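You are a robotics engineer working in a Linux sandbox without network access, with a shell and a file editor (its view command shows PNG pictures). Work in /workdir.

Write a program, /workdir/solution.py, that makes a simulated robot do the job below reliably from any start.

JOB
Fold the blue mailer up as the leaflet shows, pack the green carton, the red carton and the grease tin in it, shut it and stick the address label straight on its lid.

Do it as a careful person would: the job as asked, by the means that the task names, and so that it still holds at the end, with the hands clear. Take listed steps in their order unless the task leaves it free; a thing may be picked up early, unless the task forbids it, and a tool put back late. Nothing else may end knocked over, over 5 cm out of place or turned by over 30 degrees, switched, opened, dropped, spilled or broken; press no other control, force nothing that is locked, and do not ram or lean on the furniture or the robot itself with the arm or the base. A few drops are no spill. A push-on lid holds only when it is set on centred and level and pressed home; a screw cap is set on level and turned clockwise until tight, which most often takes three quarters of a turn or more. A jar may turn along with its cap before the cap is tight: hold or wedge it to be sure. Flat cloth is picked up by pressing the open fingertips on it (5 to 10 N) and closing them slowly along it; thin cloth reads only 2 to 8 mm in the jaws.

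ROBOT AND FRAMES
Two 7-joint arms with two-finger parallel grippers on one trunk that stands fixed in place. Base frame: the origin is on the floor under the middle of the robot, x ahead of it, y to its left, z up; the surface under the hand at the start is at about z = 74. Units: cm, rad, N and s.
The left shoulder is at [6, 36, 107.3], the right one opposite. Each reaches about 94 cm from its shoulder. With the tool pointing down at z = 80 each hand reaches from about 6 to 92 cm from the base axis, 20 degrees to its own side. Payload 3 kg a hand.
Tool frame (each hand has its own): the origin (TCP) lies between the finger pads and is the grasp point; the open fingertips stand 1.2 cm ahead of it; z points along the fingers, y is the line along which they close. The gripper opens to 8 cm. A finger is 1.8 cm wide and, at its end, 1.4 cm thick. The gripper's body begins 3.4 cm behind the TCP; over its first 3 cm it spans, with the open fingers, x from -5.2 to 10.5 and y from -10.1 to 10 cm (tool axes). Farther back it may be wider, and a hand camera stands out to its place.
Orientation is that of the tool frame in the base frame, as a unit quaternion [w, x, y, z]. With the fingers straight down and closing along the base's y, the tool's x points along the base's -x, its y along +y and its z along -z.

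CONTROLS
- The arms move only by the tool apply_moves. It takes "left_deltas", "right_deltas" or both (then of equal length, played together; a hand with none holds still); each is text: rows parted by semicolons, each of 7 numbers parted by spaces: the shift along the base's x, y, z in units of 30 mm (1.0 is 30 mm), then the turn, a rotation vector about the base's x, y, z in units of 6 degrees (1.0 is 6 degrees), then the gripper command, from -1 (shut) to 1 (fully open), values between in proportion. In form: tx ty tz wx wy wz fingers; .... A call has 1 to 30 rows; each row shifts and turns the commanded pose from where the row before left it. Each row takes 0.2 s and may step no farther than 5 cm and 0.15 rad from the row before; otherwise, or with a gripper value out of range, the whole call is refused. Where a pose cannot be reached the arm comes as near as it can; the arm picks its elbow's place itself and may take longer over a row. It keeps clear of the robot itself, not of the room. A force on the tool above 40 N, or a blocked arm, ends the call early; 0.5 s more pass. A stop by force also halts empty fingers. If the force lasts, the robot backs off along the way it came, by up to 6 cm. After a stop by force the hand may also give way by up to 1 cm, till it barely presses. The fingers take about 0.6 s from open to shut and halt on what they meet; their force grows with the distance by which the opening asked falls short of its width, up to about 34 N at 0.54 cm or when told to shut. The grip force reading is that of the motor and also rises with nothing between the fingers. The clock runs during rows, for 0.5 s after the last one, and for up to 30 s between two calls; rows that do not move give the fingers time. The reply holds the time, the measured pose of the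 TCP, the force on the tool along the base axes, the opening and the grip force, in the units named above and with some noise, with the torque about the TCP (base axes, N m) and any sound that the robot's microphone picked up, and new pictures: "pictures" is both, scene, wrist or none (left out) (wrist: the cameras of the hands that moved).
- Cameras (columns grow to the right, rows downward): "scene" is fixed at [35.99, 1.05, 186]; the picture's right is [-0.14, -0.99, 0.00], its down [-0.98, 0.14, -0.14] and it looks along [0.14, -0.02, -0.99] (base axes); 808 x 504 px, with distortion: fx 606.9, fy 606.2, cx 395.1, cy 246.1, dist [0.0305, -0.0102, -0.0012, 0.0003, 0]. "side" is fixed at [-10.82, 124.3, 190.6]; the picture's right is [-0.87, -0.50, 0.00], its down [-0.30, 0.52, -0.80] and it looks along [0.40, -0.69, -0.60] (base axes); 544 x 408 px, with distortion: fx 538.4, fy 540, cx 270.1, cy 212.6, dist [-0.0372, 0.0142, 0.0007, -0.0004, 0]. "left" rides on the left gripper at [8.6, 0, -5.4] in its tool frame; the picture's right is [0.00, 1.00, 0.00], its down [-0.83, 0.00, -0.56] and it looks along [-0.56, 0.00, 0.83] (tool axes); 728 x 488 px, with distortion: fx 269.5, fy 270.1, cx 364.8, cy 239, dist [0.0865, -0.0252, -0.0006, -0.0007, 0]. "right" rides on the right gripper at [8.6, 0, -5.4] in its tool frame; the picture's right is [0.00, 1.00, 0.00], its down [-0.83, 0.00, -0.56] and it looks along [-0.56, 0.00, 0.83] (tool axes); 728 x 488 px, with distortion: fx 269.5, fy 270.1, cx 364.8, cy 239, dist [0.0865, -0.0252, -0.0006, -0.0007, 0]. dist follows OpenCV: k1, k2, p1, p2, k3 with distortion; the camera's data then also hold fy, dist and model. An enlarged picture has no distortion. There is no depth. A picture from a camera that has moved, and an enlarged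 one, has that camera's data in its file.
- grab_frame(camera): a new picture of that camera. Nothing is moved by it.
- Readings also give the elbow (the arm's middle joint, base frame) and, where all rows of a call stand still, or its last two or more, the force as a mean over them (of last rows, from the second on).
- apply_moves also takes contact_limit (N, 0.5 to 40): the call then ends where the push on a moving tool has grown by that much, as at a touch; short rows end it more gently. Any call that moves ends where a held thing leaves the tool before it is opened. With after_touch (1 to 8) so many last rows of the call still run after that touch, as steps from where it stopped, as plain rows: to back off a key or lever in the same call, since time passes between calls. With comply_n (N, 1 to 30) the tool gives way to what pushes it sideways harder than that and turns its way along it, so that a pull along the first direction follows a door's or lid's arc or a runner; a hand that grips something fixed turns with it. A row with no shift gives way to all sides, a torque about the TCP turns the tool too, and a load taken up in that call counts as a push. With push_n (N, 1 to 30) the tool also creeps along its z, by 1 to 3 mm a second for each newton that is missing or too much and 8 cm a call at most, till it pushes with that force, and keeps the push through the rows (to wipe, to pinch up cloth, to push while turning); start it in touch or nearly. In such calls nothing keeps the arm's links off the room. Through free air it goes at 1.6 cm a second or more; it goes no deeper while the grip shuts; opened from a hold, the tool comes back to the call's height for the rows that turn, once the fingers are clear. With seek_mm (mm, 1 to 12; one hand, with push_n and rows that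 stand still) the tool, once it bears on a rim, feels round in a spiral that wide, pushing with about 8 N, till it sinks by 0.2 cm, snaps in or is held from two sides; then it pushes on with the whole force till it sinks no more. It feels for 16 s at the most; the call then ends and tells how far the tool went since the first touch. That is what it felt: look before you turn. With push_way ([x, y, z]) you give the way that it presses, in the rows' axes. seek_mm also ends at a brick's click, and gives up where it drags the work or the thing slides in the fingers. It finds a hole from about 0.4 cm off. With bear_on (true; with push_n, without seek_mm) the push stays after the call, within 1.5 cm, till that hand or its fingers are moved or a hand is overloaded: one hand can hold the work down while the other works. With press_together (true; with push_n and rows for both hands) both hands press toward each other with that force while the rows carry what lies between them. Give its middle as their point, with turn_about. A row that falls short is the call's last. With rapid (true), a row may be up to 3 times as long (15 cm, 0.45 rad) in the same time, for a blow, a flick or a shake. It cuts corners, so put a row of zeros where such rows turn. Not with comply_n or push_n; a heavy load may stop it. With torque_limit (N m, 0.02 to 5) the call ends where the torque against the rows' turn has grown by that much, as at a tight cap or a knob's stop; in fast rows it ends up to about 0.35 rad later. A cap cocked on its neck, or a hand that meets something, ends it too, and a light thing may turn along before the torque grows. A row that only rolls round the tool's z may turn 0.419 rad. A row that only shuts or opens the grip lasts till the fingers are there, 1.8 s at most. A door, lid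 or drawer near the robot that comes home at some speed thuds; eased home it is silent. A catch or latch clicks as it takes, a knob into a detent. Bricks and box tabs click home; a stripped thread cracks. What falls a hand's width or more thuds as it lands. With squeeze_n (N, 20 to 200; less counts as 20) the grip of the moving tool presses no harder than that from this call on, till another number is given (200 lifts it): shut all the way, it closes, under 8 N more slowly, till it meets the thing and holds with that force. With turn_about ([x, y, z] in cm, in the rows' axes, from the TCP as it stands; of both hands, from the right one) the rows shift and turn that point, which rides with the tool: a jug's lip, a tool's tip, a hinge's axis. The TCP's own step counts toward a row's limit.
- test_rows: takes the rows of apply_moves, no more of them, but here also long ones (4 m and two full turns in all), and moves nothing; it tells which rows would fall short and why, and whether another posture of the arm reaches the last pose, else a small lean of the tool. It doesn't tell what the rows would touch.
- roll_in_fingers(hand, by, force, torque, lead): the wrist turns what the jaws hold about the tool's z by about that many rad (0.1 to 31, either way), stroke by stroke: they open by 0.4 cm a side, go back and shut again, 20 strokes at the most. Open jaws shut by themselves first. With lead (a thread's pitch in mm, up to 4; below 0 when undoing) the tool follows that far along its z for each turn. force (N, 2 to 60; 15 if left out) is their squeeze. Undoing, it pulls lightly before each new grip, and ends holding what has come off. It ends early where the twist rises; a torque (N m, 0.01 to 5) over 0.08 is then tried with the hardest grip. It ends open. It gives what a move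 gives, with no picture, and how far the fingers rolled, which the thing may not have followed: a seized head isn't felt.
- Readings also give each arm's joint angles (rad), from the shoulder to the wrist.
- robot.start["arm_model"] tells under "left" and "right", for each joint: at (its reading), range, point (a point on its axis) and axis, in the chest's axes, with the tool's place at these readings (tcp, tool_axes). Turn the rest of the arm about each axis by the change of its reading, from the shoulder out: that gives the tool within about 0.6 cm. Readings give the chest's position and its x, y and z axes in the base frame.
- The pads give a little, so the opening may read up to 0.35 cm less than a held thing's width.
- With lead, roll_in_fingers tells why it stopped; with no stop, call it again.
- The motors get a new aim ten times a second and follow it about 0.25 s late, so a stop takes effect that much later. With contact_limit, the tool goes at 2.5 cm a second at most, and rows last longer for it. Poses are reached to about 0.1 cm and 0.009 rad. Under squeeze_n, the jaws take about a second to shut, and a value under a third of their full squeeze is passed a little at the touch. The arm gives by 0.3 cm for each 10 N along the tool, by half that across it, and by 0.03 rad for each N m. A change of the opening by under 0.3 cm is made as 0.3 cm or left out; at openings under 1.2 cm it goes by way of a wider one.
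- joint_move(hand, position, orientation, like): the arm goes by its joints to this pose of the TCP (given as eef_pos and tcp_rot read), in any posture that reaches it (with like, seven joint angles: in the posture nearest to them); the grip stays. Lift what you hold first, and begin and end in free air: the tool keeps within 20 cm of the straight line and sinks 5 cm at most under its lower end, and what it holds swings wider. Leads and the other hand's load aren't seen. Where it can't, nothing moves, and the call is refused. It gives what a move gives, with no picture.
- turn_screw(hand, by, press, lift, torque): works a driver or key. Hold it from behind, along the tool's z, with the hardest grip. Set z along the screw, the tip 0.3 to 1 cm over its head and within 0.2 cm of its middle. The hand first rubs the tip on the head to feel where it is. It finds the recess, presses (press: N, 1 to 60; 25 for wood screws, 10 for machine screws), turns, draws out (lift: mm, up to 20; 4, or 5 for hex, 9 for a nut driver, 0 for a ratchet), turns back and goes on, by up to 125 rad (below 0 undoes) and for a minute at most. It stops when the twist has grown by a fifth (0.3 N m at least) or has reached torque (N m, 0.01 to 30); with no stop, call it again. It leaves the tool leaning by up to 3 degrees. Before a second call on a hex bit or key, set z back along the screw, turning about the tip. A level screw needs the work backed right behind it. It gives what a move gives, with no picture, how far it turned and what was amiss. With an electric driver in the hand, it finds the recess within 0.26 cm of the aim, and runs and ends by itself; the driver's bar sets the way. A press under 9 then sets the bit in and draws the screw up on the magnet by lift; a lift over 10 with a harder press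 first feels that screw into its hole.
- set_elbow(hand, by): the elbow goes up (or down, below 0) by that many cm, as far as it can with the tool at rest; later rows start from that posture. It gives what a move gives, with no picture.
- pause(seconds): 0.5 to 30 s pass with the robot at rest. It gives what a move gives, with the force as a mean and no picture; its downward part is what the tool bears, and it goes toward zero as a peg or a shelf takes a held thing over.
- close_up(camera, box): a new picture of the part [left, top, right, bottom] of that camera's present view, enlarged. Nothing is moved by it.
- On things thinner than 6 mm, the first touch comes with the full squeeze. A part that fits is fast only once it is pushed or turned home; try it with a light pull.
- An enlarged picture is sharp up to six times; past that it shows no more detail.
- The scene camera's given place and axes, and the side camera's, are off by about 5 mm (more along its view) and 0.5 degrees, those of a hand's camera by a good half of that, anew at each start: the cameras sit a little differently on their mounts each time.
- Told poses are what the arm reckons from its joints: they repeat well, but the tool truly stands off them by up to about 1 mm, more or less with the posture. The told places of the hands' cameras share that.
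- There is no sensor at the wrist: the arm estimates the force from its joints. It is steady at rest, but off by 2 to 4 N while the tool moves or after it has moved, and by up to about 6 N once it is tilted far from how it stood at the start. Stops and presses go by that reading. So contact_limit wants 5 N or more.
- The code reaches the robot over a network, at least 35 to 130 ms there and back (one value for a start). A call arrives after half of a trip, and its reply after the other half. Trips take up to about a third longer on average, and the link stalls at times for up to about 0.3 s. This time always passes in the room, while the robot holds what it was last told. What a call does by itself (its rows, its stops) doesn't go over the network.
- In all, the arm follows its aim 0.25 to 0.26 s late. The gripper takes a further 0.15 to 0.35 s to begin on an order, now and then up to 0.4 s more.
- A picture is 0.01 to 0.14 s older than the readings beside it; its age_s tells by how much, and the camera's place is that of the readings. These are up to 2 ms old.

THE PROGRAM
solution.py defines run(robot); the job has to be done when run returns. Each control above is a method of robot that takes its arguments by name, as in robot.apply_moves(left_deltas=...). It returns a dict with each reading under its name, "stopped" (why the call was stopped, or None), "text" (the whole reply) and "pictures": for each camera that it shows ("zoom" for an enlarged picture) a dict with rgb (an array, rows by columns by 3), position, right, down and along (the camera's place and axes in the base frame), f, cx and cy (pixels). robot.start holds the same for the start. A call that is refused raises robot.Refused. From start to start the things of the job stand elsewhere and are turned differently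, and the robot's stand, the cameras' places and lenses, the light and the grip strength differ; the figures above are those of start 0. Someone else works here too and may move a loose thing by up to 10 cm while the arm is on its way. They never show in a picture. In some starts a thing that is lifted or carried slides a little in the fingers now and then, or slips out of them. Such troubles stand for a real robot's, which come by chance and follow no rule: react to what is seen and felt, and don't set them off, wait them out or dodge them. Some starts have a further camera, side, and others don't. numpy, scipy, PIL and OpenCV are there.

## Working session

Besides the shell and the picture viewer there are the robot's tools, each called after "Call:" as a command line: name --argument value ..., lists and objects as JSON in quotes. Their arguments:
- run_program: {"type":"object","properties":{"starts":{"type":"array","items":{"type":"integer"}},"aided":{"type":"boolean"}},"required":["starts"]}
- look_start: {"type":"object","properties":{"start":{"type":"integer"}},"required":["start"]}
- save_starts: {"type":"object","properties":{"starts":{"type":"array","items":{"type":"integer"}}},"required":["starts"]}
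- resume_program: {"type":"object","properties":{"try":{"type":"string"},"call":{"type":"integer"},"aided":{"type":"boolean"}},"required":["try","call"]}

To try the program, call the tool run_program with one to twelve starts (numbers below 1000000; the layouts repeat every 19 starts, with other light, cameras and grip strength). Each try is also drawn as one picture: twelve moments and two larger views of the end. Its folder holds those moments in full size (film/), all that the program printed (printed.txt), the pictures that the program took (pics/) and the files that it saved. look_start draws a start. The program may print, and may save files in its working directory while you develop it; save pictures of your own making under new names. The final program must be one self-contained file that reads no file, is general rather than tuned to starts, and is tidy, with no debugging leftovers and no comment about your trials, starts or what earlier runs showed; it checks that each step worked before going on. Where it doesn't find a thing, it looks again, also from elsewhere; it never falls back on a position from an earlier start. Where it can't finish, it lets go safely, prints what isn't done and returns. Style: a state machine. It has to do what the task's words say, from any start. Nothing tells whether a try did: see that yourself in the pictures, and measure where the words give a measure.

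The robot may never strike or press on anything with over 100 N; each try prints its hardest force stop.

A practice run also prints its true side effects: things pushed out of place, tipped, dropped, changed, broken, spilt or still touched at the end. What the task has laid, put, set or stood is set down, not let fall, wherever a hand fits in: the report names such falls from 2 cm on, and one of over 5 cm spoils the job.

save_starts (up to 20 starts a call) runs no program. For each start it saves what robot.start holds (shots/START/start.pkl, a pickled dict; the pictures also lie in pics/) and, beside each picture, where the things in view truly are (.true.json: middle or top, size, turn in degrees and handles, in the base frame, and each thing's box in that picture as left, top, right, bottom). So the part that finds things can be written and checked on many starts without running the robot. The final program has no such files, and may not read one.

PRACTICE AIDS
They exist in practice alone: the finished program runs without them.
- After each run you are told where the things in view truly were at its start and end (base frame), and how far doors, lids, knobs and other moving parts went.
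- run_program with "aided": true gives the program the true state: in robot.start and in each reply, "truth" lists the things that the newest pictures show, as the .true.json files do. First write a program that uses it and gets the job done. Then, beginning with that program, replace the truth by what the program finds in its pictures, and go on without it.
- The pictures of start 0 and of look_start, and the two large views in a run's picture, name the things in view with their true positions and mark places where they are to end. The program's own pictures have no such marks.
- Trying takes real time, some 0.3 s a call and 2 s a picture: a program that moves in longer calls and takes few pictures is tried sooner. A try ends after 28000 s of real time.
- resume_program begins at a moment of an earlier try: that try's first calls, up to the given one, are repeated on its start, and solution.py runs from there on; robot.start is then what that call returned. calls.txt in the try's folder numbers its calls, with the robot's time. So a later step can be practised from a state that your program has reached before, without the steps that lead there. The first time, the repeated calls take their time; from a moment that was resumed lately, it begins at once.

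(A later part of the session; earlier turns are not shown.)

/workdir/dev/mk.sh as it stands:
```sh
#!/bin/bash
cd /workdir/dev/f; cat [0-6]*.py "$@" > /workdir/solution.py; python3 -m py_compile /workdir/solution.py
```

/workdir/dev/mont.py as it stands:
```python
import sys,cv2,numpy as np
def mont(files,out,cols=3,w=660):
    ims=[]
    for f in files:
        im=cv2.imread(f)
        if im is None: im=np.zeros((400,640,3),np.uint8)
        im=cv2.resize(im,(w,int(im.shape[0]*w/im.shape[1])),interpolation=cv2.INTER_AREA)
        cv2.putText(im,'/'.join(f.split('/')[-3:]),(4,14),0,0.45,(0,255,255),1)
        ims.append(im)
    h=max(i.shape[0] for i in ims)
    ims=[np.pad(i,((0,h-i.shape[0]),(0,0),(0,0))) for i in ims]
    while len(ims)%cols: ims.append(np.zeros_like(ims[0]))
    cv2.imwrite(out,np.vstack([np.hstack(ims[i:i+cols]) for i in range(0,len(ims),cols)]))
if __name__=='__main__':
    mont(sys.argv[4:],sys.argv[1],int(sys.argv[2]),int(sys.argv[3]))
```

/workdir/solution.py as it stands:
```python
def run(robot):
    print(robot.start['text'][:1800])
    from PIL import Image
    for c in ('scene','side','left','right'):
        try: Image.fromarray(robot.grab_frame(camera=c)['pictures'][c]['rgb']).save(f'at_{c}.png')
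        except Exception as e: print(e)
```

Call:
resume_program --try "runs/149_start114" --call 25

```text
start 114: the program ran to its end; ended at 42 s after 4 calls; force stops 1, the hardest at 40 N; side effects: order box is still touched; order box front is still touched; picture: runs/158_start114/film.png
truly, at the start (base frame, cm): blue mailer middle [46.0, 2.8, 74.1], turned -73.0 degrees; green carton middle [63.1, 35.1, 75.6], turned -100.0 degrees; blue mailer inside top [46.3, 2.9, 74.3], turned -73.0 degrees; red carton middle [55.4, 36.4, 75.6], turned -100.0 degrees; grease tin middle [47.9, 37.7, 75.6], turned -100.0 degrees; address label middle [48.1, -36.6, 81.5], turned -85.0 degrees; order board middle [55.2, 36.5, 74.4], turned -100.0 degrees; blue mailer right back ear middle [58.1, -6.0, 74.1], turned to 0.0 degrees (shut 90.0, open 0.0); blue mailer right lid wing middle [66.5, -2.6, 74.1], turned to 0.0 degrees (shut 90.0, open 0.0); blue mailer right inner wall middle [52.2, -17.1, 74.1], turned to 0.0 degrees (shut 90.0, open 0.0); blue mailer right wall top middle [51.1, -13.6, 74.1], turned to 0.0 degrees (shut 90.0, open 0.0); blue mailer right outer wall middle [49.9, -9.9, 74.1], turned to -0.0 degrees (shut 90.0, open 0.0); blue mailer left inner wall middle [39.8, 22.6, 74.1], turned to 0.0 degrees (shut 90.0, open 0.0); blue mailer left wall top middle [40.9, 19.1, 74.1], turned to 0.0 degrees (shut 90.0, open 0.0); orange towel middle [64.7, 56.0, 75.9], its own corners [[61.8, 51.2, 74.3], [56.1, 59.6, 74.3], [59.7, 60.9, 78.0], [77.1, 47.6, 74.3]], 36% lying open; blue mailer left back ear middle [50.9, 16.9, 74.1], turned to 0.0 degrees (shut 90.0, open 0.0)
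truly, at the end (base frame, cm): blue mailer middle [41.0, 1.3, 74.1], turned -74.0 degrees; green carton middle [63.1, 35.1, 75.6], turned -100.0 degrees; blue mailer inside top [41.4, 1.4, 74.3], turned -74.0 degrees; red carton middle [55.4, 36.4, 75.6], turned -100.0 degrees; grease tin middle [47.9, 37.7, 75.6], turned -100.0 degrees; address label middle [48.1, -36.6, 81.5], turned -85.0 degrees; blue mailer left front ear middle [29.0, 10.3, 74.2], turned to 0.0 degrees (shut 90.0, open 0.0); blue mailer front wall middle [32.3, -1.2, 74.2], turned to 1.6 degrees (shut 90.0, open 0.0); blue mailer back wall middle [49.7, 3.9, 74.1], turned to -0.0 degrees (shut 90.0, open 0.0); blue mailer right outer wall middle [44.8, -11.4, 74.2], turned to 0.0 degrees (shut 90.0, open 0.0); blue mailer right back ear middle [53.0, -7.7, 74.2], turned to 0.0 degrees (shut 90.0, open 0.0); blue mailer right front ear middle [35.8, -12.7, 74.2], turned to 0.0 degrees (shut 90.0, open 0.0); blue mailer right wall top middle [45.8, -15.1, 74.2], turned to 0.0 degrees (shut 90.0, open 0.0); blue mailer left outer wall middle [37.2, 14.1, 74.2], turned to 0.0 degrees (shut 90.0, open 0.0); blue mailer left back ear middle [46.2, 15.4, 74.2], turned to 0.0 degrees (shut 90.0, open 0.0); blue mailer lid middle [58.3, 6.4, 74.2], turned to 0.0 degrees (shut 90.0, open 0.0)
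truly, parts that move: blue mailer right back ear turns from 90 (shut) to 0 (open) degrees: 0 at the start, 0 to 0 on the way, 0 at the end; blue mailer right lid wing turns from 90 (shut) to 0 (open) degrees: 0 at the start, 0 to 0 on the way, 0 at the end; blue mailer right inner wall turns from 90 (shut) to 0 (open) degrees: 0 at the start, 0 to 0 on the way, 0 at the end; blue mailer right wall top turns from 90 (shut) to 0 (open) degrees: 0 at the start, 0 to 0 on the way, 0 at the end; blue mailer right outer wall turns from 90 (shut) to 0 (open) degrees: -0 at the start, -0 to 0.1 on the way, 0 at the end; blue mailer left inner wall turns from 90 (shut) to 0 (open) degrees: 0 at the start, 0 to 0 on the way, 0 at the end; blue mailer left wall top turns from 90 (shut) to 0 (open) degrees: 0 at the start, 0 to 0 on the way, 0 at the end; blue mailer left back ear turns from 90 (shut) to 0 (open) degrees: 0 at the start, 0 to 0 on the way, 0 at the end
clock: 41.2
left_eef_pos: [26.28, 3.59, 74.32]
left_tcp_rot: [0.145, -0.146, 0.978, 0.021]
left_force: [-0.5, 2.9, -0.3]
left_torque: [-0.13, 0.0, 0.0]
left_opening: 0.0
left_grip_force: 26.0
left_joint angles: [-1.304, -0.539, 2.555, 2.723, 0.187, -0.031, 1.426]
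left_elbow: [4.6, 13.53, 130.89]
right_eef_pos: [43.05, -0.71, 75.81]
right_tcp_rot: [0.026, 0.972, 0.142, -0.186]
right_force: [-1.1, 1.4, 2.2]
right_torque: [-0.02, 0.05, 0.2]
right_opening: 8.0
right_grip_force: 0.1
right_joint angles: [0.524, 0.623, 0.195, 2.054, 0.051, 0.824, -2.772]
right_elbow: [26.89, -22.11, 128.3]
left joints allow a turn about the tool's z of: [6.109, -1.396]
chest position: [-0.01, 0.03, 107.3]
chest axes: [[1.0, 0.0, 0.0], [0.0, 1.0, -0.0003], [0.0, 0.0003, 1.0]]
stops so far: 1, the hardest at 40 N
stopped in row 13 (right hand): the force on the tool passed its limit at 40 N (the readings are from after the stop); the commanded pose is now the measured one
```

```bash
cd /workdir; ls runs/158_start114; python3 dev/mont.py v/m1.png 2 800 runs/158_start114/at_scene.png runs/158_start114/at_side.png runs/158_start114/at_left.png runs/158_start114/at_right.png
```

```text
at_left.png
at_right.png
at_scene.png
at_side.png
calls.txt
film
film.png
pics
printed.txt
solution.py
```

View /workdir/v/m1.png

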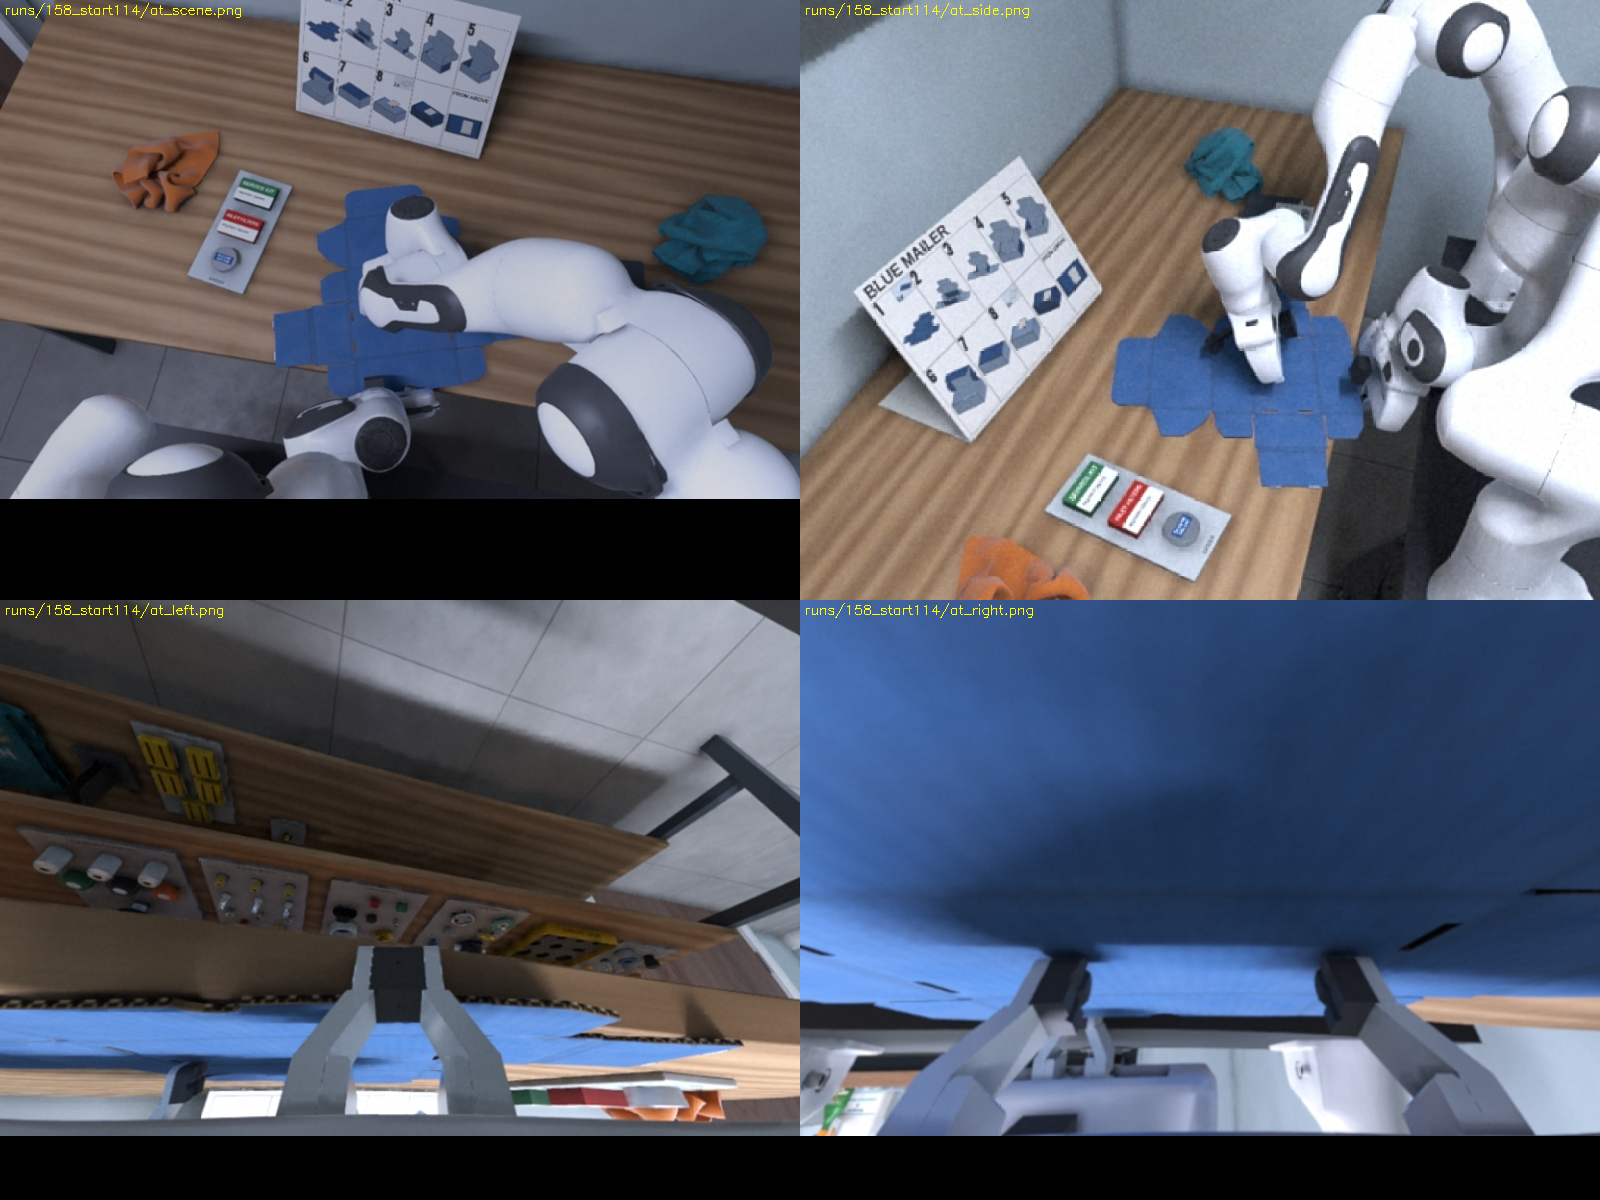

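```bash
cd /workdir; dev/mk.sh; awk 'length>120{print FILENAME": "FNR": "length}' solution.py; wc -l solution.py; python3 -m pyflakes solution.py 2>&1 | head; grep -n "truth\|log(\|open(" solution.py; cp solution.py dev/final7.py; rm -rf dev/f_ctx22; cp -r dev/f dev/f_ctx22
```

```text
2076 solution.py
python3.13: No module named pyflakes
484:        red, green, blue = cv2.split(np.log(cv2.GaussianBlur(self.rgb, (0, 0), 0.6) + 8))
820:            return np.log(sample(view.rgb, pixels).min(-1) + 8).mean(0).reshape(6, -1).mean(1)
```

Call:
run_program --starts '[121,122,123,124,125,126,127,128,129,130,131,132]'

```text
start 121: the program ran to its end; ended at 782 s after 416 calls; force stops 0; side effects: none; picture: runs/159_start121/film.png
truly, at the start (base frame, cm): blue mailer middle [51.0, 11.7, 74.1], turned -63.0 degrees; green carton middle [58.7, 44.0, 75.6], turned 79.0 degrees; blue mailer inside top [51.3, 11.8, 74.3], turned -63.0 degrees; red carton middle [66.4, 42.6, 75.6], turned 79.0 degrees; grease tin middle [73.8, 41.1, 75.6], turned 79.0 degrees; address label middle [49.0, -30.4, 81.5], turned -67.0 degrees; blue mailer right back ear middle [64.4, 4.9, 74.1], turned to 0.0 degrees (shut 90.0, open 0.0); blue mailer right lid wing middle [72.2, 9.6, 74.1], turned to 0.0 degrees (shut 90.0, open 0.0); blue mailer right wall top middle [58.6, -3.6, 74.1], turned to 0.0 degrees (shut 90.0, open 0.0); blue mailer right outer wall middle [56.9, -0.2, 74.1], turned to -0.0 degrees (shut 90.0, open 0.0); blue mailer right inner wall middle [60.3, -7.0, 74.1], turned to 0.0 degrees (shut 90.0, open 0.0); blue mailer back wall middle [59.1, 15.7, 74.1], turned to -0.0 degrees (shut 90.0, open 0.0); blue mailer lid middle [67.1, 19.7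, 74.1], turned to -0.0 degrees (shut 90.0, open 0.0); blue mailer right front ear middle [48.3, -3.1, 74.1], turned to -0.0 degrees (shut 90.0, open 0.0); blue mailer left inner wall middle [41.7, 30.3, 74.1], turned to 0.0 degrees (shut 90.0, open 0.0); blue mailer tuck flap middle [74.8, 23.5, 74.1], turned to -0.0 degrees (shut 90.0, open 0.0)
truly, at the end (base frame, cm): blue mailer middle [56.8, 0.0, 74.1], turned -89.0 degrees; green carton middle [57.5, -2.9, 75.1], turned -179.0 degrees; red carton middle [57.7, 3.0, 75.1], turned -179.0 degrees; grease tin middle [56.7, 0.0, 76.7], turned -101.0 degrees; address label middle [57.1, -1.9, 81.0], turned -89.0 degrees; label feeder middle [52.9, -28.7, 77.7], turned -67.0 degrees; order board middle [66.6, 42.5, 74.4], turned 79.0 degrees; teal swim shirt middle [73.7, -52.9, 77.2], its own corners (two of the hem, then the upper outer ends) [[81.6, -52.5, 74.1], [74.4, -53.3, 74.1], [68.8, -43.1, 74.1], [79.2, -60.6, 74.1]], the middle of its top edge [65.3, -50.7, 74.5], 21% lying open; blue mailer left wall top middle [56.7, 9.5, 81.1], turned to 83.4 degrees (shut 90.0, open 0.0); blue mailer right wall top middle [56.9, -9.5, 81.1], turned to 81.5 degrees (shut 90.0, open 0.0); orange towel middle [69.8, 61.0, 75.9], its own corners [[66.8, 56.2, 74.3], [61.2, 64.6, 74.3], [64.7, 65.9, 78.0], [82.1, 52.5, 74.3]], 36% lying open; blue mailer left outer wall middle [56.7, 9.9, 77.6], turned to 89.6 degrees (shut 90.0, open 0.0); blue mailer right outer wall middle [56.9, -9.8, 77.6], turned to 89.7 degrees (shut 90.0, open 0.0); blue mailer left back ear middle [59.8, 9.6, 77.4], turned to 89.5 degrees (shut 90.0, open 0.0); blue mailer left inner wall middle [56.7, 9.2, 77.7], turned to 96.0 degrees (shut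 90.0, open 0.0); blue mailer left lid wing middle [56.9, 8.6, 78.3], turned to 93.1 degrees (shut 90.0, open 0.0)
truly, parts that move: blue mailer right back ear turns from 90 (shut) to 0 (open) degrees: 0 at the start, -1.2 to 144.4 on the way, 89.5 at the end; blue mailer right lid wing turns from 90 (shut) to 0 (open) degrees: 0 at the start, 0 to 157.9 on the way, 90.6 at the end; blue mailer right wall top turns from 90 (shut) to 0 (open) degrees: 0 at the start, 0 to 97.5 on the way, 81.5 at the end; blue mailer right outer wall turns from 90 (shut) to 0 (open) degrees: -0 at the start, -0 to 90.3 on the way, 89.7 at the end; blue mailer right inner wall turns from 90 (shut) to 0 (open) degrees: 0 at the start, 0 to 106.3 on the way, 97.8 at the end; blue mailer back wall turns from 90 (shut) to 0 (open) degrees: -0 at the start, -0 to 91.1 on the way, 90.9 at the end; blue mailer lid turns from 90 (shut) to 0 (open) degrees: -0 at the start, -2.2 to 91.5 on the way, 91.5 at the end; blue mailer right front ear turns from 90 (shut) to 0 (open) degrees: -0 at the start, -27.9 to 132.6 on the way, 89.5 at the end

start 122: the program ran to its end; ended at 757 s after 401 calls; force stops 0; side effects: none; picture: runs/159_start122/film.png
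truly, at the start (base frame, cm): blue mailer middle [56.4, 8.1, 74.1], turned -94.0 degrees; green carton middle [58.7, 38.4, 75.6], turned -177.0 degrees; blue mailer inside top [56.8, 8.1, 74.3], turned -94.0 degrees; red carton middle [58.3, 46.2, 75.6], turned -177.0 degrees; grease tin middle [57.9, 53.8, 75.6], turned -177.0 degrees; address label middle [64.0, -29.9, 81.5], turned -85.0 degrees; blue mailer right front ear middle [46.6, -3.2, 74.1], turned to -0.0 degrees (shut 90.0, open 0.0); blue mailer right outer wall middle [55.5, -5.2, 74.1], turned to -0.0 degrees (shut 90.0, open 0.0); blue mailer right wall top middle [55.2, -8.9, 74.1], turned to 0.0 degrees (shut 90.0, open 0.0); blue mailer right inner wall middle [54.9, -12.7, 74.1], turned to 0.0 degrees (shut 90.0, open 0.0); blue mailer front wall middle [47.4, 8.8, 74.1], turned to 0.0 degrees (shut 90.0, open 0.0); blue mailer right back ear middle [64.5, -4.5, 74.1], turned to 0.0 degrees (shut 90.0, open 0.0); blue mailer back wall middle [65.5, 7.4, 74.1], turned to -0.0 degrees (shut 90.0, open 0.0); order board middle [58.3, 46.4, 74.4], turned -177.0 degrees; blue mailer left front ear middle [48.4, 20.7, 74.1], turned to -0.0 degrees (shut 90.0, open 0.0); blue mailer right lid wing middle [73.6, -4.4, 74.1], turned to 0.0 degrees (shut 90.0, open 0.0)
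truly, at the end (base frame, cm): blue mailer middle [57.0, -0.2, 74.1], turned -90.0 degrees; green carton middle [57.6, -3.3, 75.1], turned 180.0 degrees; blue mailer inside top [57.4, -0.2, 74.3], turned -90.0 degrees; red carton middle [57.7, 2.6, 75.1], turned 180.0 degrees; grease tin middle [57.0, -0.3, 76.7], turned 3.0 degrees; address label middle [57.1, -2.2, 81.0], turned -90.0 degrees; label feeder middle [68.3, -29.5, 77.7], turned -85.0 degrees; order board middle [58.3, 46.4, 74.4], turned -177.0 degrees; blue mailer right wall top middle [57.0, -9.7, 81.0], turned to 90.4 degrees (shut 90.0, open 0.0); blue mailer left wall top middle [57.0, 9.3, 81.0], turned to 90.9 degrees (shut 90.0, open 0.0); teal swim shirt middle [78.7, -52.9, 77.2], its own corners (two of the hem, then the upper outer ends) [[86.6, -52.4, 74.1], [79.4, -53.3, 74.1], [73.8, -43.1, 74.1], [84.2, -60.6, 74.1]], the middle of its top edge [70.3, -50.7, 74.5], 21% lying open; blue mailer right outer wall middle [57.0, -10.1, 77.6], turned to 89.6 degrees (shut 90.0, open 0.0); blue mailer left outer wall middle [57.0, 9.6, 77.6], turned to 89.6 degrees (shut 90.0, open 0.0); blue mailer right lid wing middle [57.1, -8.8, 78.3], turned to 92.6 degrees (shut 90.0, open 0.0); blue mailer right back ear middle [60.0, -9.7, 77.4], turned to 89.5 degrees (shut 90.0, open 0.0); blue mailer right inner wall middle [57.0, -9.4, 77.7], turned to 89.0 degrees (shut 90.0, open 0.0)
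truly, parts that move: blue mailer right front ear turns from 90 (shut) to 0 (open) degrees: -0 at the start, -23.6 to 135.6 on the way, 89.5 at the end; blue mailer right outer wall turns from 90 (shut) to 0 (open) degrees: -0 at the start, -0 to 90.4 on the way, 89.6 at the end; blue mailer right wall top turns from 90 (shut) to 0 (open) degrees: 0 at the start, 0 to 97.7 on the way, 90.4 at the end; blue mailer right inner wall turns from 90 (shut) to 0 (open) degrees: 0 at the start, 0 to 108.3 on the way, 89 at the end; blue mailer front wall turns from 90 (shut) to 0 (open) degrees: 0 at the start, 0 to 145 on the way, 89.4 at the end; blue mailer right back ear turns from 90 (shut) to 0 (open) degrees: 0 at the start, -1.2 to 143 on the way, 89.5 at the end; blue mailer back wall turns from 90 (shut) to 0 (open) degrees: -0 at the start, -0 to 91.1 on the way, 90.9 at the end; blue mailer left front ear turns from 90 (shut) to 0 (open) degrees: -0 at the start, -23.6 to 130.8 on the way, 89.5 at the end

start 123: the program ran to its end; ended at 756 s after 426 calls; force stops 0; side effects: none; picture: runs/159_start123/film.png
truly, at the start (base frame, cm): blue mailer middle [46.0, 3.1, 74.1], turned -100.0 degrees; green carton middle [55.3, 35.2, 75.6], turned -85.0 degrees; blue mailer inside top [46.4, 3.0, 74.3], turned -100.0 degrees; red carton middle [47.5, 34.5, 75.6], turned -85.0 degrees; grease tin middle [39.9, 33.9, 75.6], turned -85.0 degrees; address label middle [47.0, -31.1, 81.5], turned -101.0 degrees; blue mailer right lid wing middle [61.9, -11.1, 74.1], turned to 0.0 degrees (shut 90.0, open 0.0); blue mailer right back ear middle [52.8, -10.3, 74.1], turned to 0.0 degrees (shut 90.0, open 0.0); blue mailer lid middle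 [63.8, 0.0, 74.1], turned to -0.0 degrees (shut 90.0, open 0.0); blue mailer back wall middle [55.0, 1.5, 74.1], turned to -0.0 degrees (shut 90.0, open 0.0); blue mailer right outer wall middle [43.8, -10.0, 74.1], turned to -0.0 degrees (shut 90.0, open 0.0); blue mailer right wall top middle [43.1, -13.8, 74.1], turned to 0.0 degrees (shut 90.0, open 0.0); blue mailer tuck flap middle [72.2, -1.4, 74.1], turned to -0.0 degrees (shut 90.0, open 0.0); label feeder middle [51.2, -31.9, 77.7], turned -101.0 degrees; blue mailer right inner wall middle [42.5, -17.4, 74.1], turned to 0.0 degrees (shut 90.0, open 0.0); order board middle [47.3, 34.5, 74.4], turned -85.0 degrees
truly, at the end (base frame, cm): blue mailer middle [57.0, -0.1, 74.1], turned -89.0 degrees; green carton middle [57.7, -3.0, 75.1], turned 1.0 degrees; red carton middle [57.6, 2.8, 75.1], turned 1.0 degrees; grease tin middle [56.6, -0.2, 76.7], turned 121.0 degrees; address label middle [57.2, -2.1, 81.0], turned -88.0 degrees; label feeder middle [51.2, -31.9, 77.7], turned -101.0 degrees; order board middle [47.3, 34.5, 74.4], turned -85.0 degrees; orange towel middle [64.8, 56.0, 75.9], its own corners [[61.8, 51.2, 74.3], [56.2, 59.6, 74.3], [59.7, 60.9, 78.0], [77.1, 47.5, 74.3]], 36% lying open; teal swim shirt middle [68.7, -57.9, 77.2], its own corners (two of the hem, then the upper outer ends) [[76.6, -57.5, 74.1], [69.4, -58.3, 74.1], [63.8, -48.1, 74.1], [74.2, -65.6, 74.1]], the middle of its top edge [60.3, -55.7, 74.5], 21% lying open; blue mailer right wall top middle [57.2, -9.6, 81.1], turned to 83.8 degrees (shut 90.0, open 0.0); blue mailer left wall top middle [56.9, 9.4, 81.1], turned to 81.5 degrees (shut 90.0, open 0.0); blue mailer right outer wall middle [57.2, -10.0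, 77.6], turned to 89.6 degrees (shut 90.0, open 0.0); blue mailer left outer wall middle [56.9, 9.7, 77.6], turned to 89.7 degrees (shut 90.0, open 0.0); blue mailer right lid wing middle [57.3, -8.7, 78.3], turned to 91.7 degrees (shut 90.0, open 0.0); blue mailer right inner wall middle [57.2, -9.3, 77.7], turned to 95.6 degrees (shut 90.0, open 0.0); blue mailer left back ear middle [60.0, 9.4, 77.4], turned to 89.5 degrees (shut 90.0, open 0.0)
truly, parts that move: blue mailer right lid wing turns from 90 (shut) to 0 (open) degrees: 0 at the start, 0 to 158.6 on the way, 91.7 at the end; blue mailer right back ear turns from 90 (shut) to 0 (open) degrees: 0 at the start, -1.2 to 144.8 on the way, 89.5 at the end; blue mailer lid turns from 90 (shut) to 0 (open) degrees: -0 at the start, -2.3 to 91.5 on the way, 91.5 at the end; blue mailer back wall turns from 90 (shut) to 0 (open) degrees: -0 at the start, -0 to 91.1 on the way, 90.9 at the end; blue mailer right outer wall turns from 90 (shut) to 0 (open) degrees: -0 at the start, -0 to 90.4 on the way, 89.6 at the end; blue mailer right wall top turns from 90 (shut) to 0 (open) degrees: 0 at the start, -0.1 to 98 on the way, 83.8 at the end; blue mailer tuck flap turns from 90 (shut) to 0 (open) degrees: -0 at the start, -0 to 118.4 on the way, 88.1 at the end; blue mailer right inner wall turns from 90 (shut) to 0 (open) degrees: 0 at the start, -0.1 to 103.2 on the way, 95.6 at the end
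place: the grease tin has slipped out of the left hand

start 124: the program ran to its end; ended at 739 s after 397 calls; force stops 0; side effects: none; picture: runs/159_start124/film.png
truly, at the start (base frame, cm): blue mailer middle [56.6, -2.1, 74.1], turned -100.0 degrees; green carton middle [65.3, 30.2, 75.6], turned -90.0 degrees; blue mailer inside top [57.0, -2.2, 74.3], turned -100.0 degrees; red carton middle [57.5, 30.2, 75.6], turned -90.0 degrees; grease tin middle [49.9, 30.3, 75.6], turned -90.0 degrees; address label middle [54.8, -37.3, 81.5], turned -99.0 degrees; order board middle [57.3, 30.2, 74.4], turned -90.0 degrees; blue mailer left inner wall middle [60.2, 18.4, 74.1], turned to 0.0 degrees (shut 90.0, open 0.0); blue mailer left wall top middle [59.5, 14.7, 74.1], turned to 0.0 degrees (shut 90.0, open 0.0); blue mailer left front ear middle [49.8, 11.3, 74.1], turned to -0.0 degrees (shut 90.0, open 0.0); blue mailer left outer wall middle [58.9, 11.0, 74.1], turned to -0.0 degrees (shut 90.0, open 0.0); blue mailer right back ear middle [63.3, -15.5, 74.1], turned to 0.0 degrees (shut 90.0, open 0.0); blue mailer back wall middle [65.5, -3.7, 74.1], turned to -0.0 degrees (shut 90.0, open 0.0); blue mailer right lid wing middle [72.4, -16.3, 74.1], turned to 0.0 degrees (shut 90.0, open 0.0); blue mailer right outer wall middle [54.3, -15.2, 74.1], turned to -0.0 degrees (shut 90.0, open 0.0); blue mailer lid middle [74.3, -5.2, 74.1], turned to -0.0 degrees (shut 90.0, open 0.0)
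truly, at the end (base frame, cm): blue mailer middle [57.7, -0.4, 74.1], turned -90.0 degrees; green carton middle [58.4, -3.4, 75.1], turned -1.0 degrees; blue mailer inside top [58.1, -0.4, 74.3], turned -90.0 degrees; red carton middle [58.4, 2.5, 75.1], turned -1.0 degrees; grease tin middle [57.6, -0.4, 76.7], turned 90.0 degrees; address label middle [58.0, -2.6, 81.0], turned -90.0 degrees; label feeder middle [59.0, -38.0, 77.7], turned -99.0 degrees; order board middle [57.3, 30.2, 74.4], turned -90.0 degrees; orange towel middle [74.8, 51.0, 75.9], its own corners [[71.8, 46.2, 74.3], [66.2, 54.6, 74.3], [69.7, 55.9, 78.0], [87.1, 42.5, 74.3]], 36% lying open; blue mailer right wall top middle [57.6, -9.9, 81.1], turned to 90.2 degrees (shut 90.0, open 0.0); blue mailer left wall top middle [57.7, 9.1, 81.1], turned to 90.1 degrees (shut 90.0, open 0.0); blue mailer right outer wall middle [57.6, -10.3, 77.6], turned to 89.6 degrees (shut 90.0, open 0.0); blue mailer right lid wing middle [57.8, -9.0, 78.3], turned to 91.6 degrees (shut 90.0, open 0.0); blue mailer right back ear middle [60.7, -9.9, 77.4], turned to 89.5 degrees (shut 90.0, open 0.0); blue mailer right inner wall middle [57.6, -9.5, 77.7], turned to 89.2 degrees (shut 90.0, open 0.0); blue mailer right front ear middle [54.5, -9.9, 77.5], turned to 89.5 degrees (shut 90.0, open 0.0)
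truly, parts that move: blue mailer left inner wall turns from 90 (shut) to 0 (open) degrees: 0 at the start, 0 to 108.8 on the way, 89.2 at the end; blue mailer left wall top turns from 90 (shut) to 0 (open) degrees: 0 at the start, -0.5 to 97.8 on the way, 90.1 at the end; blue mailer left front ear turns from 90 (shut) to 0 (open) degrees: -0 at the start, -27.9 to 131.9 on the way, 89.5 at the end; blue mailer left outer wall turns from 90 (shut) to 0 (open) degrees: -0 at the start, -0 to 90.4 on the way, 89.6 at the end; blue mailer right back ear turns from 90 (shut) to 0 (open) degrees: 0 at the start, -1.2 to 146 on the way, 89.5 at the end; blue mailer back wall turns from 90 (shut) to 0 (open) degrees: -0 at the start, -0.1 to 91.1 on the way, 90.9 at the end; blue mailer right lid wing turns from 90 (shut) to 0 (open) degrees: 0 at the start, 0 to 158.3 on the way, 91.6 at the end; blue mailer right outer wall turns from 90 (shut) to 0 (open) degrees: -0 at the start, -0 to 90.4 on the way, 89.6 at the end

start 125: the program ran to its end; ended at 779 s after 445 calls; force stops 0; side effects: none; picture: runs/159_start125/film.png
truly, at the start (base frame, cm): blue mailer middle [38.0, 4.2, 74.1], turned -73.0 degrees; green carton middle [48.3, 34.0, 75.6], turned -94.0 degrees; blue mailer inside top [38.4, 4.3, 74.3], turned -73.0 degrees; red carton middle [40.5, 34.6, 75.6], turned -94.0 degrees; grease tin middle [32.9, 35.2, 75.6], turned -94.0 degrees; address label middle [47.3, -32.6, 81.5], turned -116.0 degrees; blue mailer right outer wall middle [42.0, -8.5, 74.1], turned to -0.0 degrees (shut 90.0, open 0.0); blue mailer right wall top middle [43.1, -12.2, 74.1], turned to 0.0 degrees (shut 90.0, open 0.0); blue mailer right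 front ear middle [33.0, -10.0, 74.1], turned to -0.0 degrees (shut 90.0, open 0.0); order board middle [40.3, 34.6, 74.4], turned -94.0 degrees; blue mailer right back ear middle [50.2, -4.6, 74.1], turned to 0.0 degrees (shut 90.0, open 0.0); blue mailer right inner wall middle [44.2, -15.7, 74.1], turned to 0.0 degrees (shut 90.0, open 0.0); blue mailer front wall middle [29.4, 1.5, 74.1], turned to 0.0 degrees (shut 90.0, open 0.0); blue mailer left lid wing middle [51.9, 20.3, 74.1], turned to 0.0 degrees (shut 90.0, open 0.0); blue mailer back wall middle [46.7, 6.9, 74.1], turned to -0.0 degrees (shut 90.0, open 0.0); orange towel middle [59.8, 56.0, 75.9], its own corners [[56.8, 51.2, 74.3], [51.2, 59.6, 74.3], [54.7, 60.9, 78.0], [72.1, 47.5, 74.3]], 36% lying open
truly, at the end (base frame, cm): blue mailer middle [56.9, -0.3, 74.1], turned -89.0 degrees; green carton middle [57.7, -3.2, 75.1], turned 1.0 degrees; blue mailer inside top [57.3, -0.3, 74.3], turned -89.0 degrees; red carton middle [57.7, 2.8, 75.1], turned 1.0 degrees; grease tin middle [56.8, -0.2, 76.7], turned 129.0 degrees; address label middle [57.0, -2.3, 81.0], turned -89.0 degrees; label feeder middle [51.2, -34.5, 77.7], turned -116.0 degrees; orange towel middle [59.8, 56.0, 75.9], its own corners [[56.8, 51.2, 74.3], [51.2, 59.6, 74.3], [54.7, 60.9, 78.0], [72.1, 47.5, 74.3]], 36% lying open; teal swim shirt middle [63.7, -57.9, 77.2], its own corners (two of the hem, then the upper outer ends) [[71.6, -57.5, 74.1], [64.4, -58.3, 74.1], [58.8, -48.1, 74.1], [69.2, -65.6, 74.1]], the middle of its top edge [55.3, -55.7, 74.5], 21% lying open; order board middle [40.3, 34.6, 74.4], turned -94.0 degrees; blue mailer right wall top middle [57.1, -9.8, 81.1], turned to 82.5 degrees (shut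 90.0, open 0.0); blue mailer left wall top middle [56.8, 9.3, 81.1], turned to 81.9 degrees (shut 90.0, open 0.0); blue mailer right outer wall middle [57.1, -10.1, 77.6], turned to 89.6 degrees (shut 90.0, open 0.0); blue mailer left outer wall middle [56.8, 9.6, 77.6], turned to 89.7 degrees (shut 90.0, open 0.0); blue mailer right inner wall middle [57.1, -9.4, 77.7], turned to 96.9 degrees (shut 90.0, open 0.0); blue mailer right lid wing middle [57.3, -8.8, 78.3], turned to 93.6 degrees (shut 90.0, open 0.0)
truly, parts that move: blue mailer right outer wall turns from 90 (shut) to 0 (open) degrees: -0 at the start, -0 to 90.4 on the way, 89.6 at the end; blue mailer right wall top turns from 90 (shut) to 0 (open) degrees: 0 at the start, -0.4 to 97.7 on the way, 82.5 at the end; blue mailer right front ear turns from 90 (shut) to 0 (open) degrees: -0 at the start, -25.2 to 136.8 on the way, 89.5 at the end; blue mailer right back ear turns from 90 (shut) to 0 (open) degrees: 0 at the start, -1.2 to 145.8 on the way, 89.5 at the end; blue mailer right inner wall turns from 90 (shut) to 0 (open) degrees: 0 at the start, -0.3 to 105.9 on the way, 96.9 at the end; blue mailer front wall turns from 90 (shut) to 0 (open) degrees: 0 at the start, 0 to 145.6 on the way, 89.4 at the end; blue mailer left lid wing turns from 90 (shut) to 0 (open) degrees: 0 at the start, 0 to 159.7 on the way, 93.8 at the end; blue mailer back wall turns from 90 (shut) to 0 (open) degrees: -0 at the start, -0 to 91.1 on the way, 90.9 at the end
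side_wall: stopped in row 27 (left hand): the arm was blocked (arm near the other arm); the commanded pose is now the measured one
take_up: the grease tin has slipped out of the left hand

start 126: the program ran to its end; ended at 706 s after 382 calls; force stops 0; side effects: none; picture: runs/159_start126/film.png
truly, at the start (base frame, cm): blue mailer middle [55.1, -4.8, 74.1], turned -95.0 degrees; green carton middle [49.8, 25.7, 75.6], turned 96.0 degrees; blue mailer inside top [55.5, -4.8, 74.3], turned -95.0 degrees; red carton middle [57.5, 26.5, 75.6], turned 96.0 degrees; grease tin middle [65.1, 27.2, 75.6], turned 96.0 degrees; address label middle [56.4, -44.8, 81.5], turned -79.0 degrees; order board middle [57.7, 26.5, 74.4], turned 96.0 degrees; blue mailer right back ear middle [63.0, -17.5, 74.1], turned to 0.0 degrees (shut 90.0, open 0.0); blue mailer right outer wall middle [53.9, -18.0, 74.1], turned to -0.0 degrees (shut 90.0, open 0.0); blue mailer right wall top middle [53.6, -21.8, 74.1], turned to 0.0 degrees (shut 90.0, open 0.0); blue mailer left inner wall middle [56.9, 16.0, 74.1], turned to 0.0 degrees (shut 90.0, open 0.0); blue mailer right inner wall middle [53.3, -25.5, 74.1], turned to 0.0 degrees (shut 90.0, open 0.0); blue mailer left wall top middle [56.6, 12.3, 74.1], turned to 0.0 degrees (shut 90.0, open 0.0); blue mailer right lid wing middle [72.1, -17.5, 74.1], turned to 0.0 degrees (shut 90.0, open 0.0); blue mailer back wall middle [64.2, -5.5, 74.1], turned to -0.0 degrees (shut 90.0, open 0.0); blue mailer right front ear middle [45.1, -15.9, 74.1], turned to -0.0 degrees (shut 90.0, open 0.0)
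truly, at the end (base frame, cm): blue mailer middle [56.1, -2.5, 74.1], turned -90.0 degrees; green carton middle [57.0, -5.4, 75.1], turned -180.0 degrees; blue mailer inside top [56.5, -2.5, 74.3], turned -90.0 degrees; red carton middle [57.0, 0.5, 75.1], turned -180.0 degrees; grease tin middle [56.1, -2.5, 76.7], turned -85.0 degrees; address label middle [56.3, -4.6, 81.0], turned -89.0 degrees; label feeder middle [60.6, -43.9, 77.7], turned -79.0 degrees; order board middle [57.7, 26.5, 74.4], turned 96.0 degrees; orange towel middle [74.7, 46.0, 75.9], its own corners [[71.8, 41.2, 74.3], [66.1, 49.6, 74.3], [69.7, 50.9, 78.0], [87.1, 37.6, 74.3]], 36% lying open; blue mailer right wall top middle [56.2, -12.0, 81.1], turned to 83.5 degrees (shut 90.0, open 0.0); blue mailer right outer wall middle [56.2, -12.4, 77.6], turned to 89.6 degrees (shut 90.0, open 0.0); blue mailer right lid wing middle [56.4, -11.1, 78.3], turned to 92.7 degrees (shut 90.0, open 0.0); blue mailer right back ear middle [59.3, -12.0, 77.4], turned to 89.5 degrees (shut 90.0, open 0.0); blue mailer right inner wall middle [56.2, -11.6, 77.7], turned to 95.9 degrees (shut 90.0, open 0.0); blue mailer right front ear middle [53.0, -12.0, 77.5], turned to 89.5 degrees (shut 90.0, open 0.0); blue mailer left wall top middle [56.0, 7.0, 81.1], turned to 81.1 degrees (shut 90.0, open 0.0)
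truly, parts that move: blue mailer right back ear turns from 90 (shut) to 0 (open) degrees: 0 at the start, -1.2 to 143.3 on the way, 89.5 at the end; blue mailer right outer wall turns from 90 (shut) to 0 (open) degrees: -0 at the start, -0 to 90.4 on the way, 89.6 at the end; blue mailer right wall top turns from 90 (shut) to 0 (open) degrees: 0 at the start, 0 to 96.1 on the way, 83.5 at the end; blue mailer left inner wall turns from 90 (shut) to 0 (open) degrees: 0 at the start, 0 to 111.9 on the way, 98.3 at the end; blue mailer right inner wall turns from 90 (shut) to 0 (open) degrees: 0 at the start, 0 to 103.5 on the way, 95.9 at the end; blue mailer left wall top turns from 90 (shut) to 0 (open) degrees: 0 at the start, -0.5 to 97.9 on the way, 81.1 at the end; blue mailer right lid wing turns from 90 (shut) to 0 (open) degrees: 0 at the start, 0 to 157 on the way, 92.7 at the end; blue mailer back wall turns from 90 (shut) to 0 (open) degrees: -0 at the start, -0 to 91.1 on the way, 90.9 at the end

start 127: the program ran to its end; ended at 811 s after 437 calls; force stops 0; side effects: none; picture: runs/159_start127/film.png
truly, at the start (base frame, cm): blue mailer middle [52.3, -2.0, 74.1], turned -116.0 degrees; green carton middle [54.5, 28.8, 75.6], turned 83.0 degrees; blue mailer inside top [52.7, -2.2, 74.3], turned -116.0 degrees; red carton middle [62.3, 27.9, 75.6], turned 83.0 degrees; grease tin middle [69.8, 27.0, 75.6], turned 83.0 degrees; address label middle [54.0, -44.9, 81.5], turned -76.0 degrees; blue mailer left front ear middle [49.4, 12.7, 74.1], turned to -0.0 degrees (shut 90.0, open 0.0); blue mailer left inner wall middle [61.3, 16.7, 74.1], turned to 0.0 degrees (shut 90.0, open 0.0); blue mailer left wall top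 middle [59.7, 13.4, 74.1], turned to 0.0 degrees (shut 90.0, open 0.0); order board middle [62.5, 27.8, 74.4], turned 83.0 degrees; blue mailer left outer wall middle [58.1, 10.0, 74.1], turned to -0.0 degrees (shut 90.0, open 0.0); blue mailer right wall top middle [44.9, -17.4, 74.1], turned to 0.0 degrees (shut 90.0, open 0.0); blue mailer right inner wall middle [43.3, -20.8, 74.1], turned to 0.0 degrees (shut 90.0, open 0.0); blue mailer right outer wall middle [46.5, -14.0, 74.1], turned to -0.0 degrees (shut 90.0, open 0.0); blue mailer right back ear middle [55.2, -16.7, 74.1], turned to 0.0 degrees (shut 90.0, open 0.0); blue mailer front wall middle [44.1, 1.9, 74.1], turned to 0.0 degrees (shut 90.0, open 0.0)
truly, at the end (base frame, cm): blue mailer middle [56.1, -0.8, 74.1], turned -91.0 degrees; green carton middle [56.8, -3.6, 75.1], turned 179.0 degrees; blue mailer inside top [56.5, -0.8, 74.3], turned -91.0 degrees; red carton middle [57.0, 2.2, 75.1], turned 180.0 degrees; grease tin middle [55.8, -0.8, 76.7], turned 31.0 degrees; address label middle [56.3, -2.7, 81.0], turned -91.0 degrees; label feeder middle [58.2, -43.8, 77.7], turned -76.0 degrees; order board middle [62.5, 27.8, 74.4], turned 83.0 degrees; orange towel middle [74.7, 46.0, 75.9], its own corners [[71.8, 41.2, 74.3], [66.1, 49.6, 74.3], [69.7, 50.9, 78.0], [87.1, 37.6, 74.3]], 36% lying open; blue mailer right wall top middle [56.0, -10.3, 81.1], turned to 80.1 degrees (shut 90.0, open 0.0); blue mailer left wall top middle [56.3, 8.7, 81.1], turned to 80.8 degrees (shut 90.0, open 0.0); blue mailer right outer wall middle [56.0, -10.7, 77.6], turned to 89.7 degrees (shut 90.0, open 0.0); blue mailer right back ear middle [59.1, -10.4, 77.4], turned to 89.5 degrees (shut 90.0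, open 0.0); blue mailer right lid wing middle [56.2, -9.5, 78.3], turned to 90.8 degrees (shut 90.0, open 0.0); blue mailer right inner wall middle [56.0, -10.0, 77.8], turned to 99.2 degrees (shut 90.0, open 0.0); blue mailer right front ear middle [52.8, -10.3, 77.5], turned to 89.5 degrees (shut 90.0, open 0.0)
truly, parts that move: blue mailer left front ear turns from 90 (shut) to 0 (open) degrees: -0 at the start, -22.9 to 132.2 on the way, 89.5 at the end; blue mailer left inner wall turns from 90 (shut) to 0 (open) degrees: 0 at the start, 0 to 110.1 on the way, 98.5 at the end; blue mailer left wall top turns from 90 (shut) to 0 (open) degrees: 0 at the start, -0.5 to 96.8 on the way, 80.8 at the end; blue mailer left outer wall turns from 90 (shut) to 0 (open) degrees: -0 at the start, -0 to 90.3 on the way, 89.7 at the end; blue mailer right wall top turns from 90 (shut) to 0 (open) degrees: 0 at the start, 0 to 91 on the way, 80.1 at the end; blue mailer right inner wall turns from 90 (shut) to 0 (open) degrees: 0 at the start, 0 to 108.2 on the way, 99.2 at the end; blue mailer right outer wall turns from 90 (shut) to 0 (open) degrees: -0 at the start, -0.7 to 90.4 on the way, 89.7 at the end; blue mailer right back ear turns from 90 (shut) to 0 (open) degrees: 0 at the start, -1.2 to 143.7 on the way, 89.5 at the end
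back_wall: the mailer has slipped out of the left hand
place: the grease tin has slipped out of the left hand

start 128: the program ran to its end; ended at 761 s after 411 calls; force stops 0; side effects: none; picture: runs/159_start128/film.png
truly, at the start (base frame, cm): blue mailer middle [51.8, -2.1, 74.1], turned -97.0 degrees; green carton middle [53.8, 49.3, 75.6], turned -32.0 degrees; blue mailer inside top [52.2, -2.1, 74.3], turned -97.0 degrees; red carton middle [49.6, 42.7, 75.6], turned -32.0 degrees; grease tin middle [45.6, 36.3, 75.6], turned -32.0 degrees; address label middle [59.1, -28.8, 81.5], turned -100.0 degrees; order board middle [49.5, 42.6, 74.4], turned -32.0 degrees; blue mailer front wall middle [42.8, -1.0, 74.1], turned to 0.0 degrees (shut 90.0, open 0.0); blue mailer right front ear middle [41.5, -13.0, 74.1], turned to -0.0 degrees (shut 90.0, open 0.0); blue mailer right outer wall middle [50.3, -15.3, 74.1], turned to -0.0 degrees (shut 90.0, open 0.0); blue mailer right wall top middle [49.9, -19.0, 74.1], turned to 0.0 degrees (shut 90.0, open 0.0); blue mailer left front ear middle [44.3, 10.9, 74.1], turned to -0.0 degrees (shut 90.0, open 0.0); blue mailer right inner wall middle [49.4, -22.7, 74.1], turned to 0.0 degrees (shut 90.0, open 0.0); blue mailer back wall middle [60.9, -3.1, 74.1], turned to -0.0 degrees (shut 90.0, open 0.0); blue mailer right back ear middle [59.3, -15.0, 74.1], turned to 0.0 degrees (shut 90.0, open 0.0); blue mailer left outer wall middle [53.3, 11.2, 74.1], turned to -0.0 degrees (shut 90.0, open 0.0)
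truly, at the end (base frame, cm): blue mailer middle [56.9, 0.2, 74.1], turned -90.0 degrees; green carton middle [57.6, -2.8, 75.1], turned 0.0 degrees; blue mailer inside top [57.3, 0.2, 74.3], turned -90.0 degrees; red carton middle [57.8, 3.1, 75.1], turned 1.0 degrees; grease tin middle [56.8, 0.2, 76.7], turned 148.0 degrees; address label middle [57.3, -1.9, 81.0], turned -89.0 degrees; label feeder middle [63.3, -29.5, 77.7], turned -100.0 degrees; order board middle [49.5, 42.6, 74.4], turned -32.0 degrees; teal swim shirt middle [73.7, -52.9, 77.2], its own corners (two of the hem, then the upper outer ends) [[81.6, -52.4, 74.1], [74.4, -53.3, 74.1], [68.8, -43.1, 74.1], [79.2, -60.6, 74.1]], the middle of its top edge [65.3, -50.7, 74.5], 21% lying open; blue mailer left wall top middle [56.9, 9.7, 81.1], turned to 86.3 degrees (shut 90.0, open 0.0); blue mailer right wall top middle [57.0, -9.4, 81.1], turned to 90.2 degrees (shut 90.0, open 0.0); orange towel middle [69.7, 61.0, 75.9], its own corners [[66.8, 56.2, 74.3], [61.1, 64.6, 74.3], [64.7, 65.9, 78.0], [82.1, 52.6, 74.3]], 36% lying open; blue mailer left outer wall middle [56.9, 10.0, 77.6], turned to 89.6 degrees (shut 90.0, open 0.0); blue mailer right outer wall middle [57.0, -9.7, 77.6], turned to 89.6 degrees (shut 90.0, open 0.0); blue mailer left back ear middle [59.9, 9.7, 77.4], turned to 89.5 degrees (shut 90.0, open 0.0); blue mailer left inner wall middle [56.9, 9.3, 77.7], turned to 93.1 degrees (shut 90.0, open 0.0)
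truly, parts that move: blue mailer front wall turns from 90 (shut) to 0 (open) degrees: 0 at the start, 0 to 146.5 on the way, 89.4 at the end; blue mailer right front ear turns from 90 (shut) to 0 (open) degrees: -0 at the start, -27.9 to 135 on the way, 89.5 at the end; blue mailer right outer wall turns from 90 (shut) to 0 (open) degrees: -0 at the start, -0 to 90.4 on the way, 89.6 at the end; blue mailer right wall top turns from 90 (shut) to 0 (open) degrees: 0 at the start, 0 to 93.7 on the way, 90.2 at the end; blue mailer left front ear turns from 90 (shut) to 0 (open) degrees: -0 at the start, -27.9 to 131.3 on the way, 89.5 at the end; blue mailer right inner wall turns from 90 (shut) to 0 (open) degrees: 0 at the start, 0 to 103.8 on the way, 89.2 at the end; blue mailer back wall turns from 90 (shut) to 0 (open) degrees: -0 at the start, -0 to 91.1 on the way, 90.9 at the end; blue mailer right back ear turns from 90 (shut) to 0 (open) degrees: 0 at the start, -1.2 to 144.7 on the way, 89.5 at the end
back_wall: the mailer has slipped out of the left hand

start 129: the program ran to its end; ended at 711 s after 380 calls; force stops 0; side effects: none; picture: runs/159_start129/film.png
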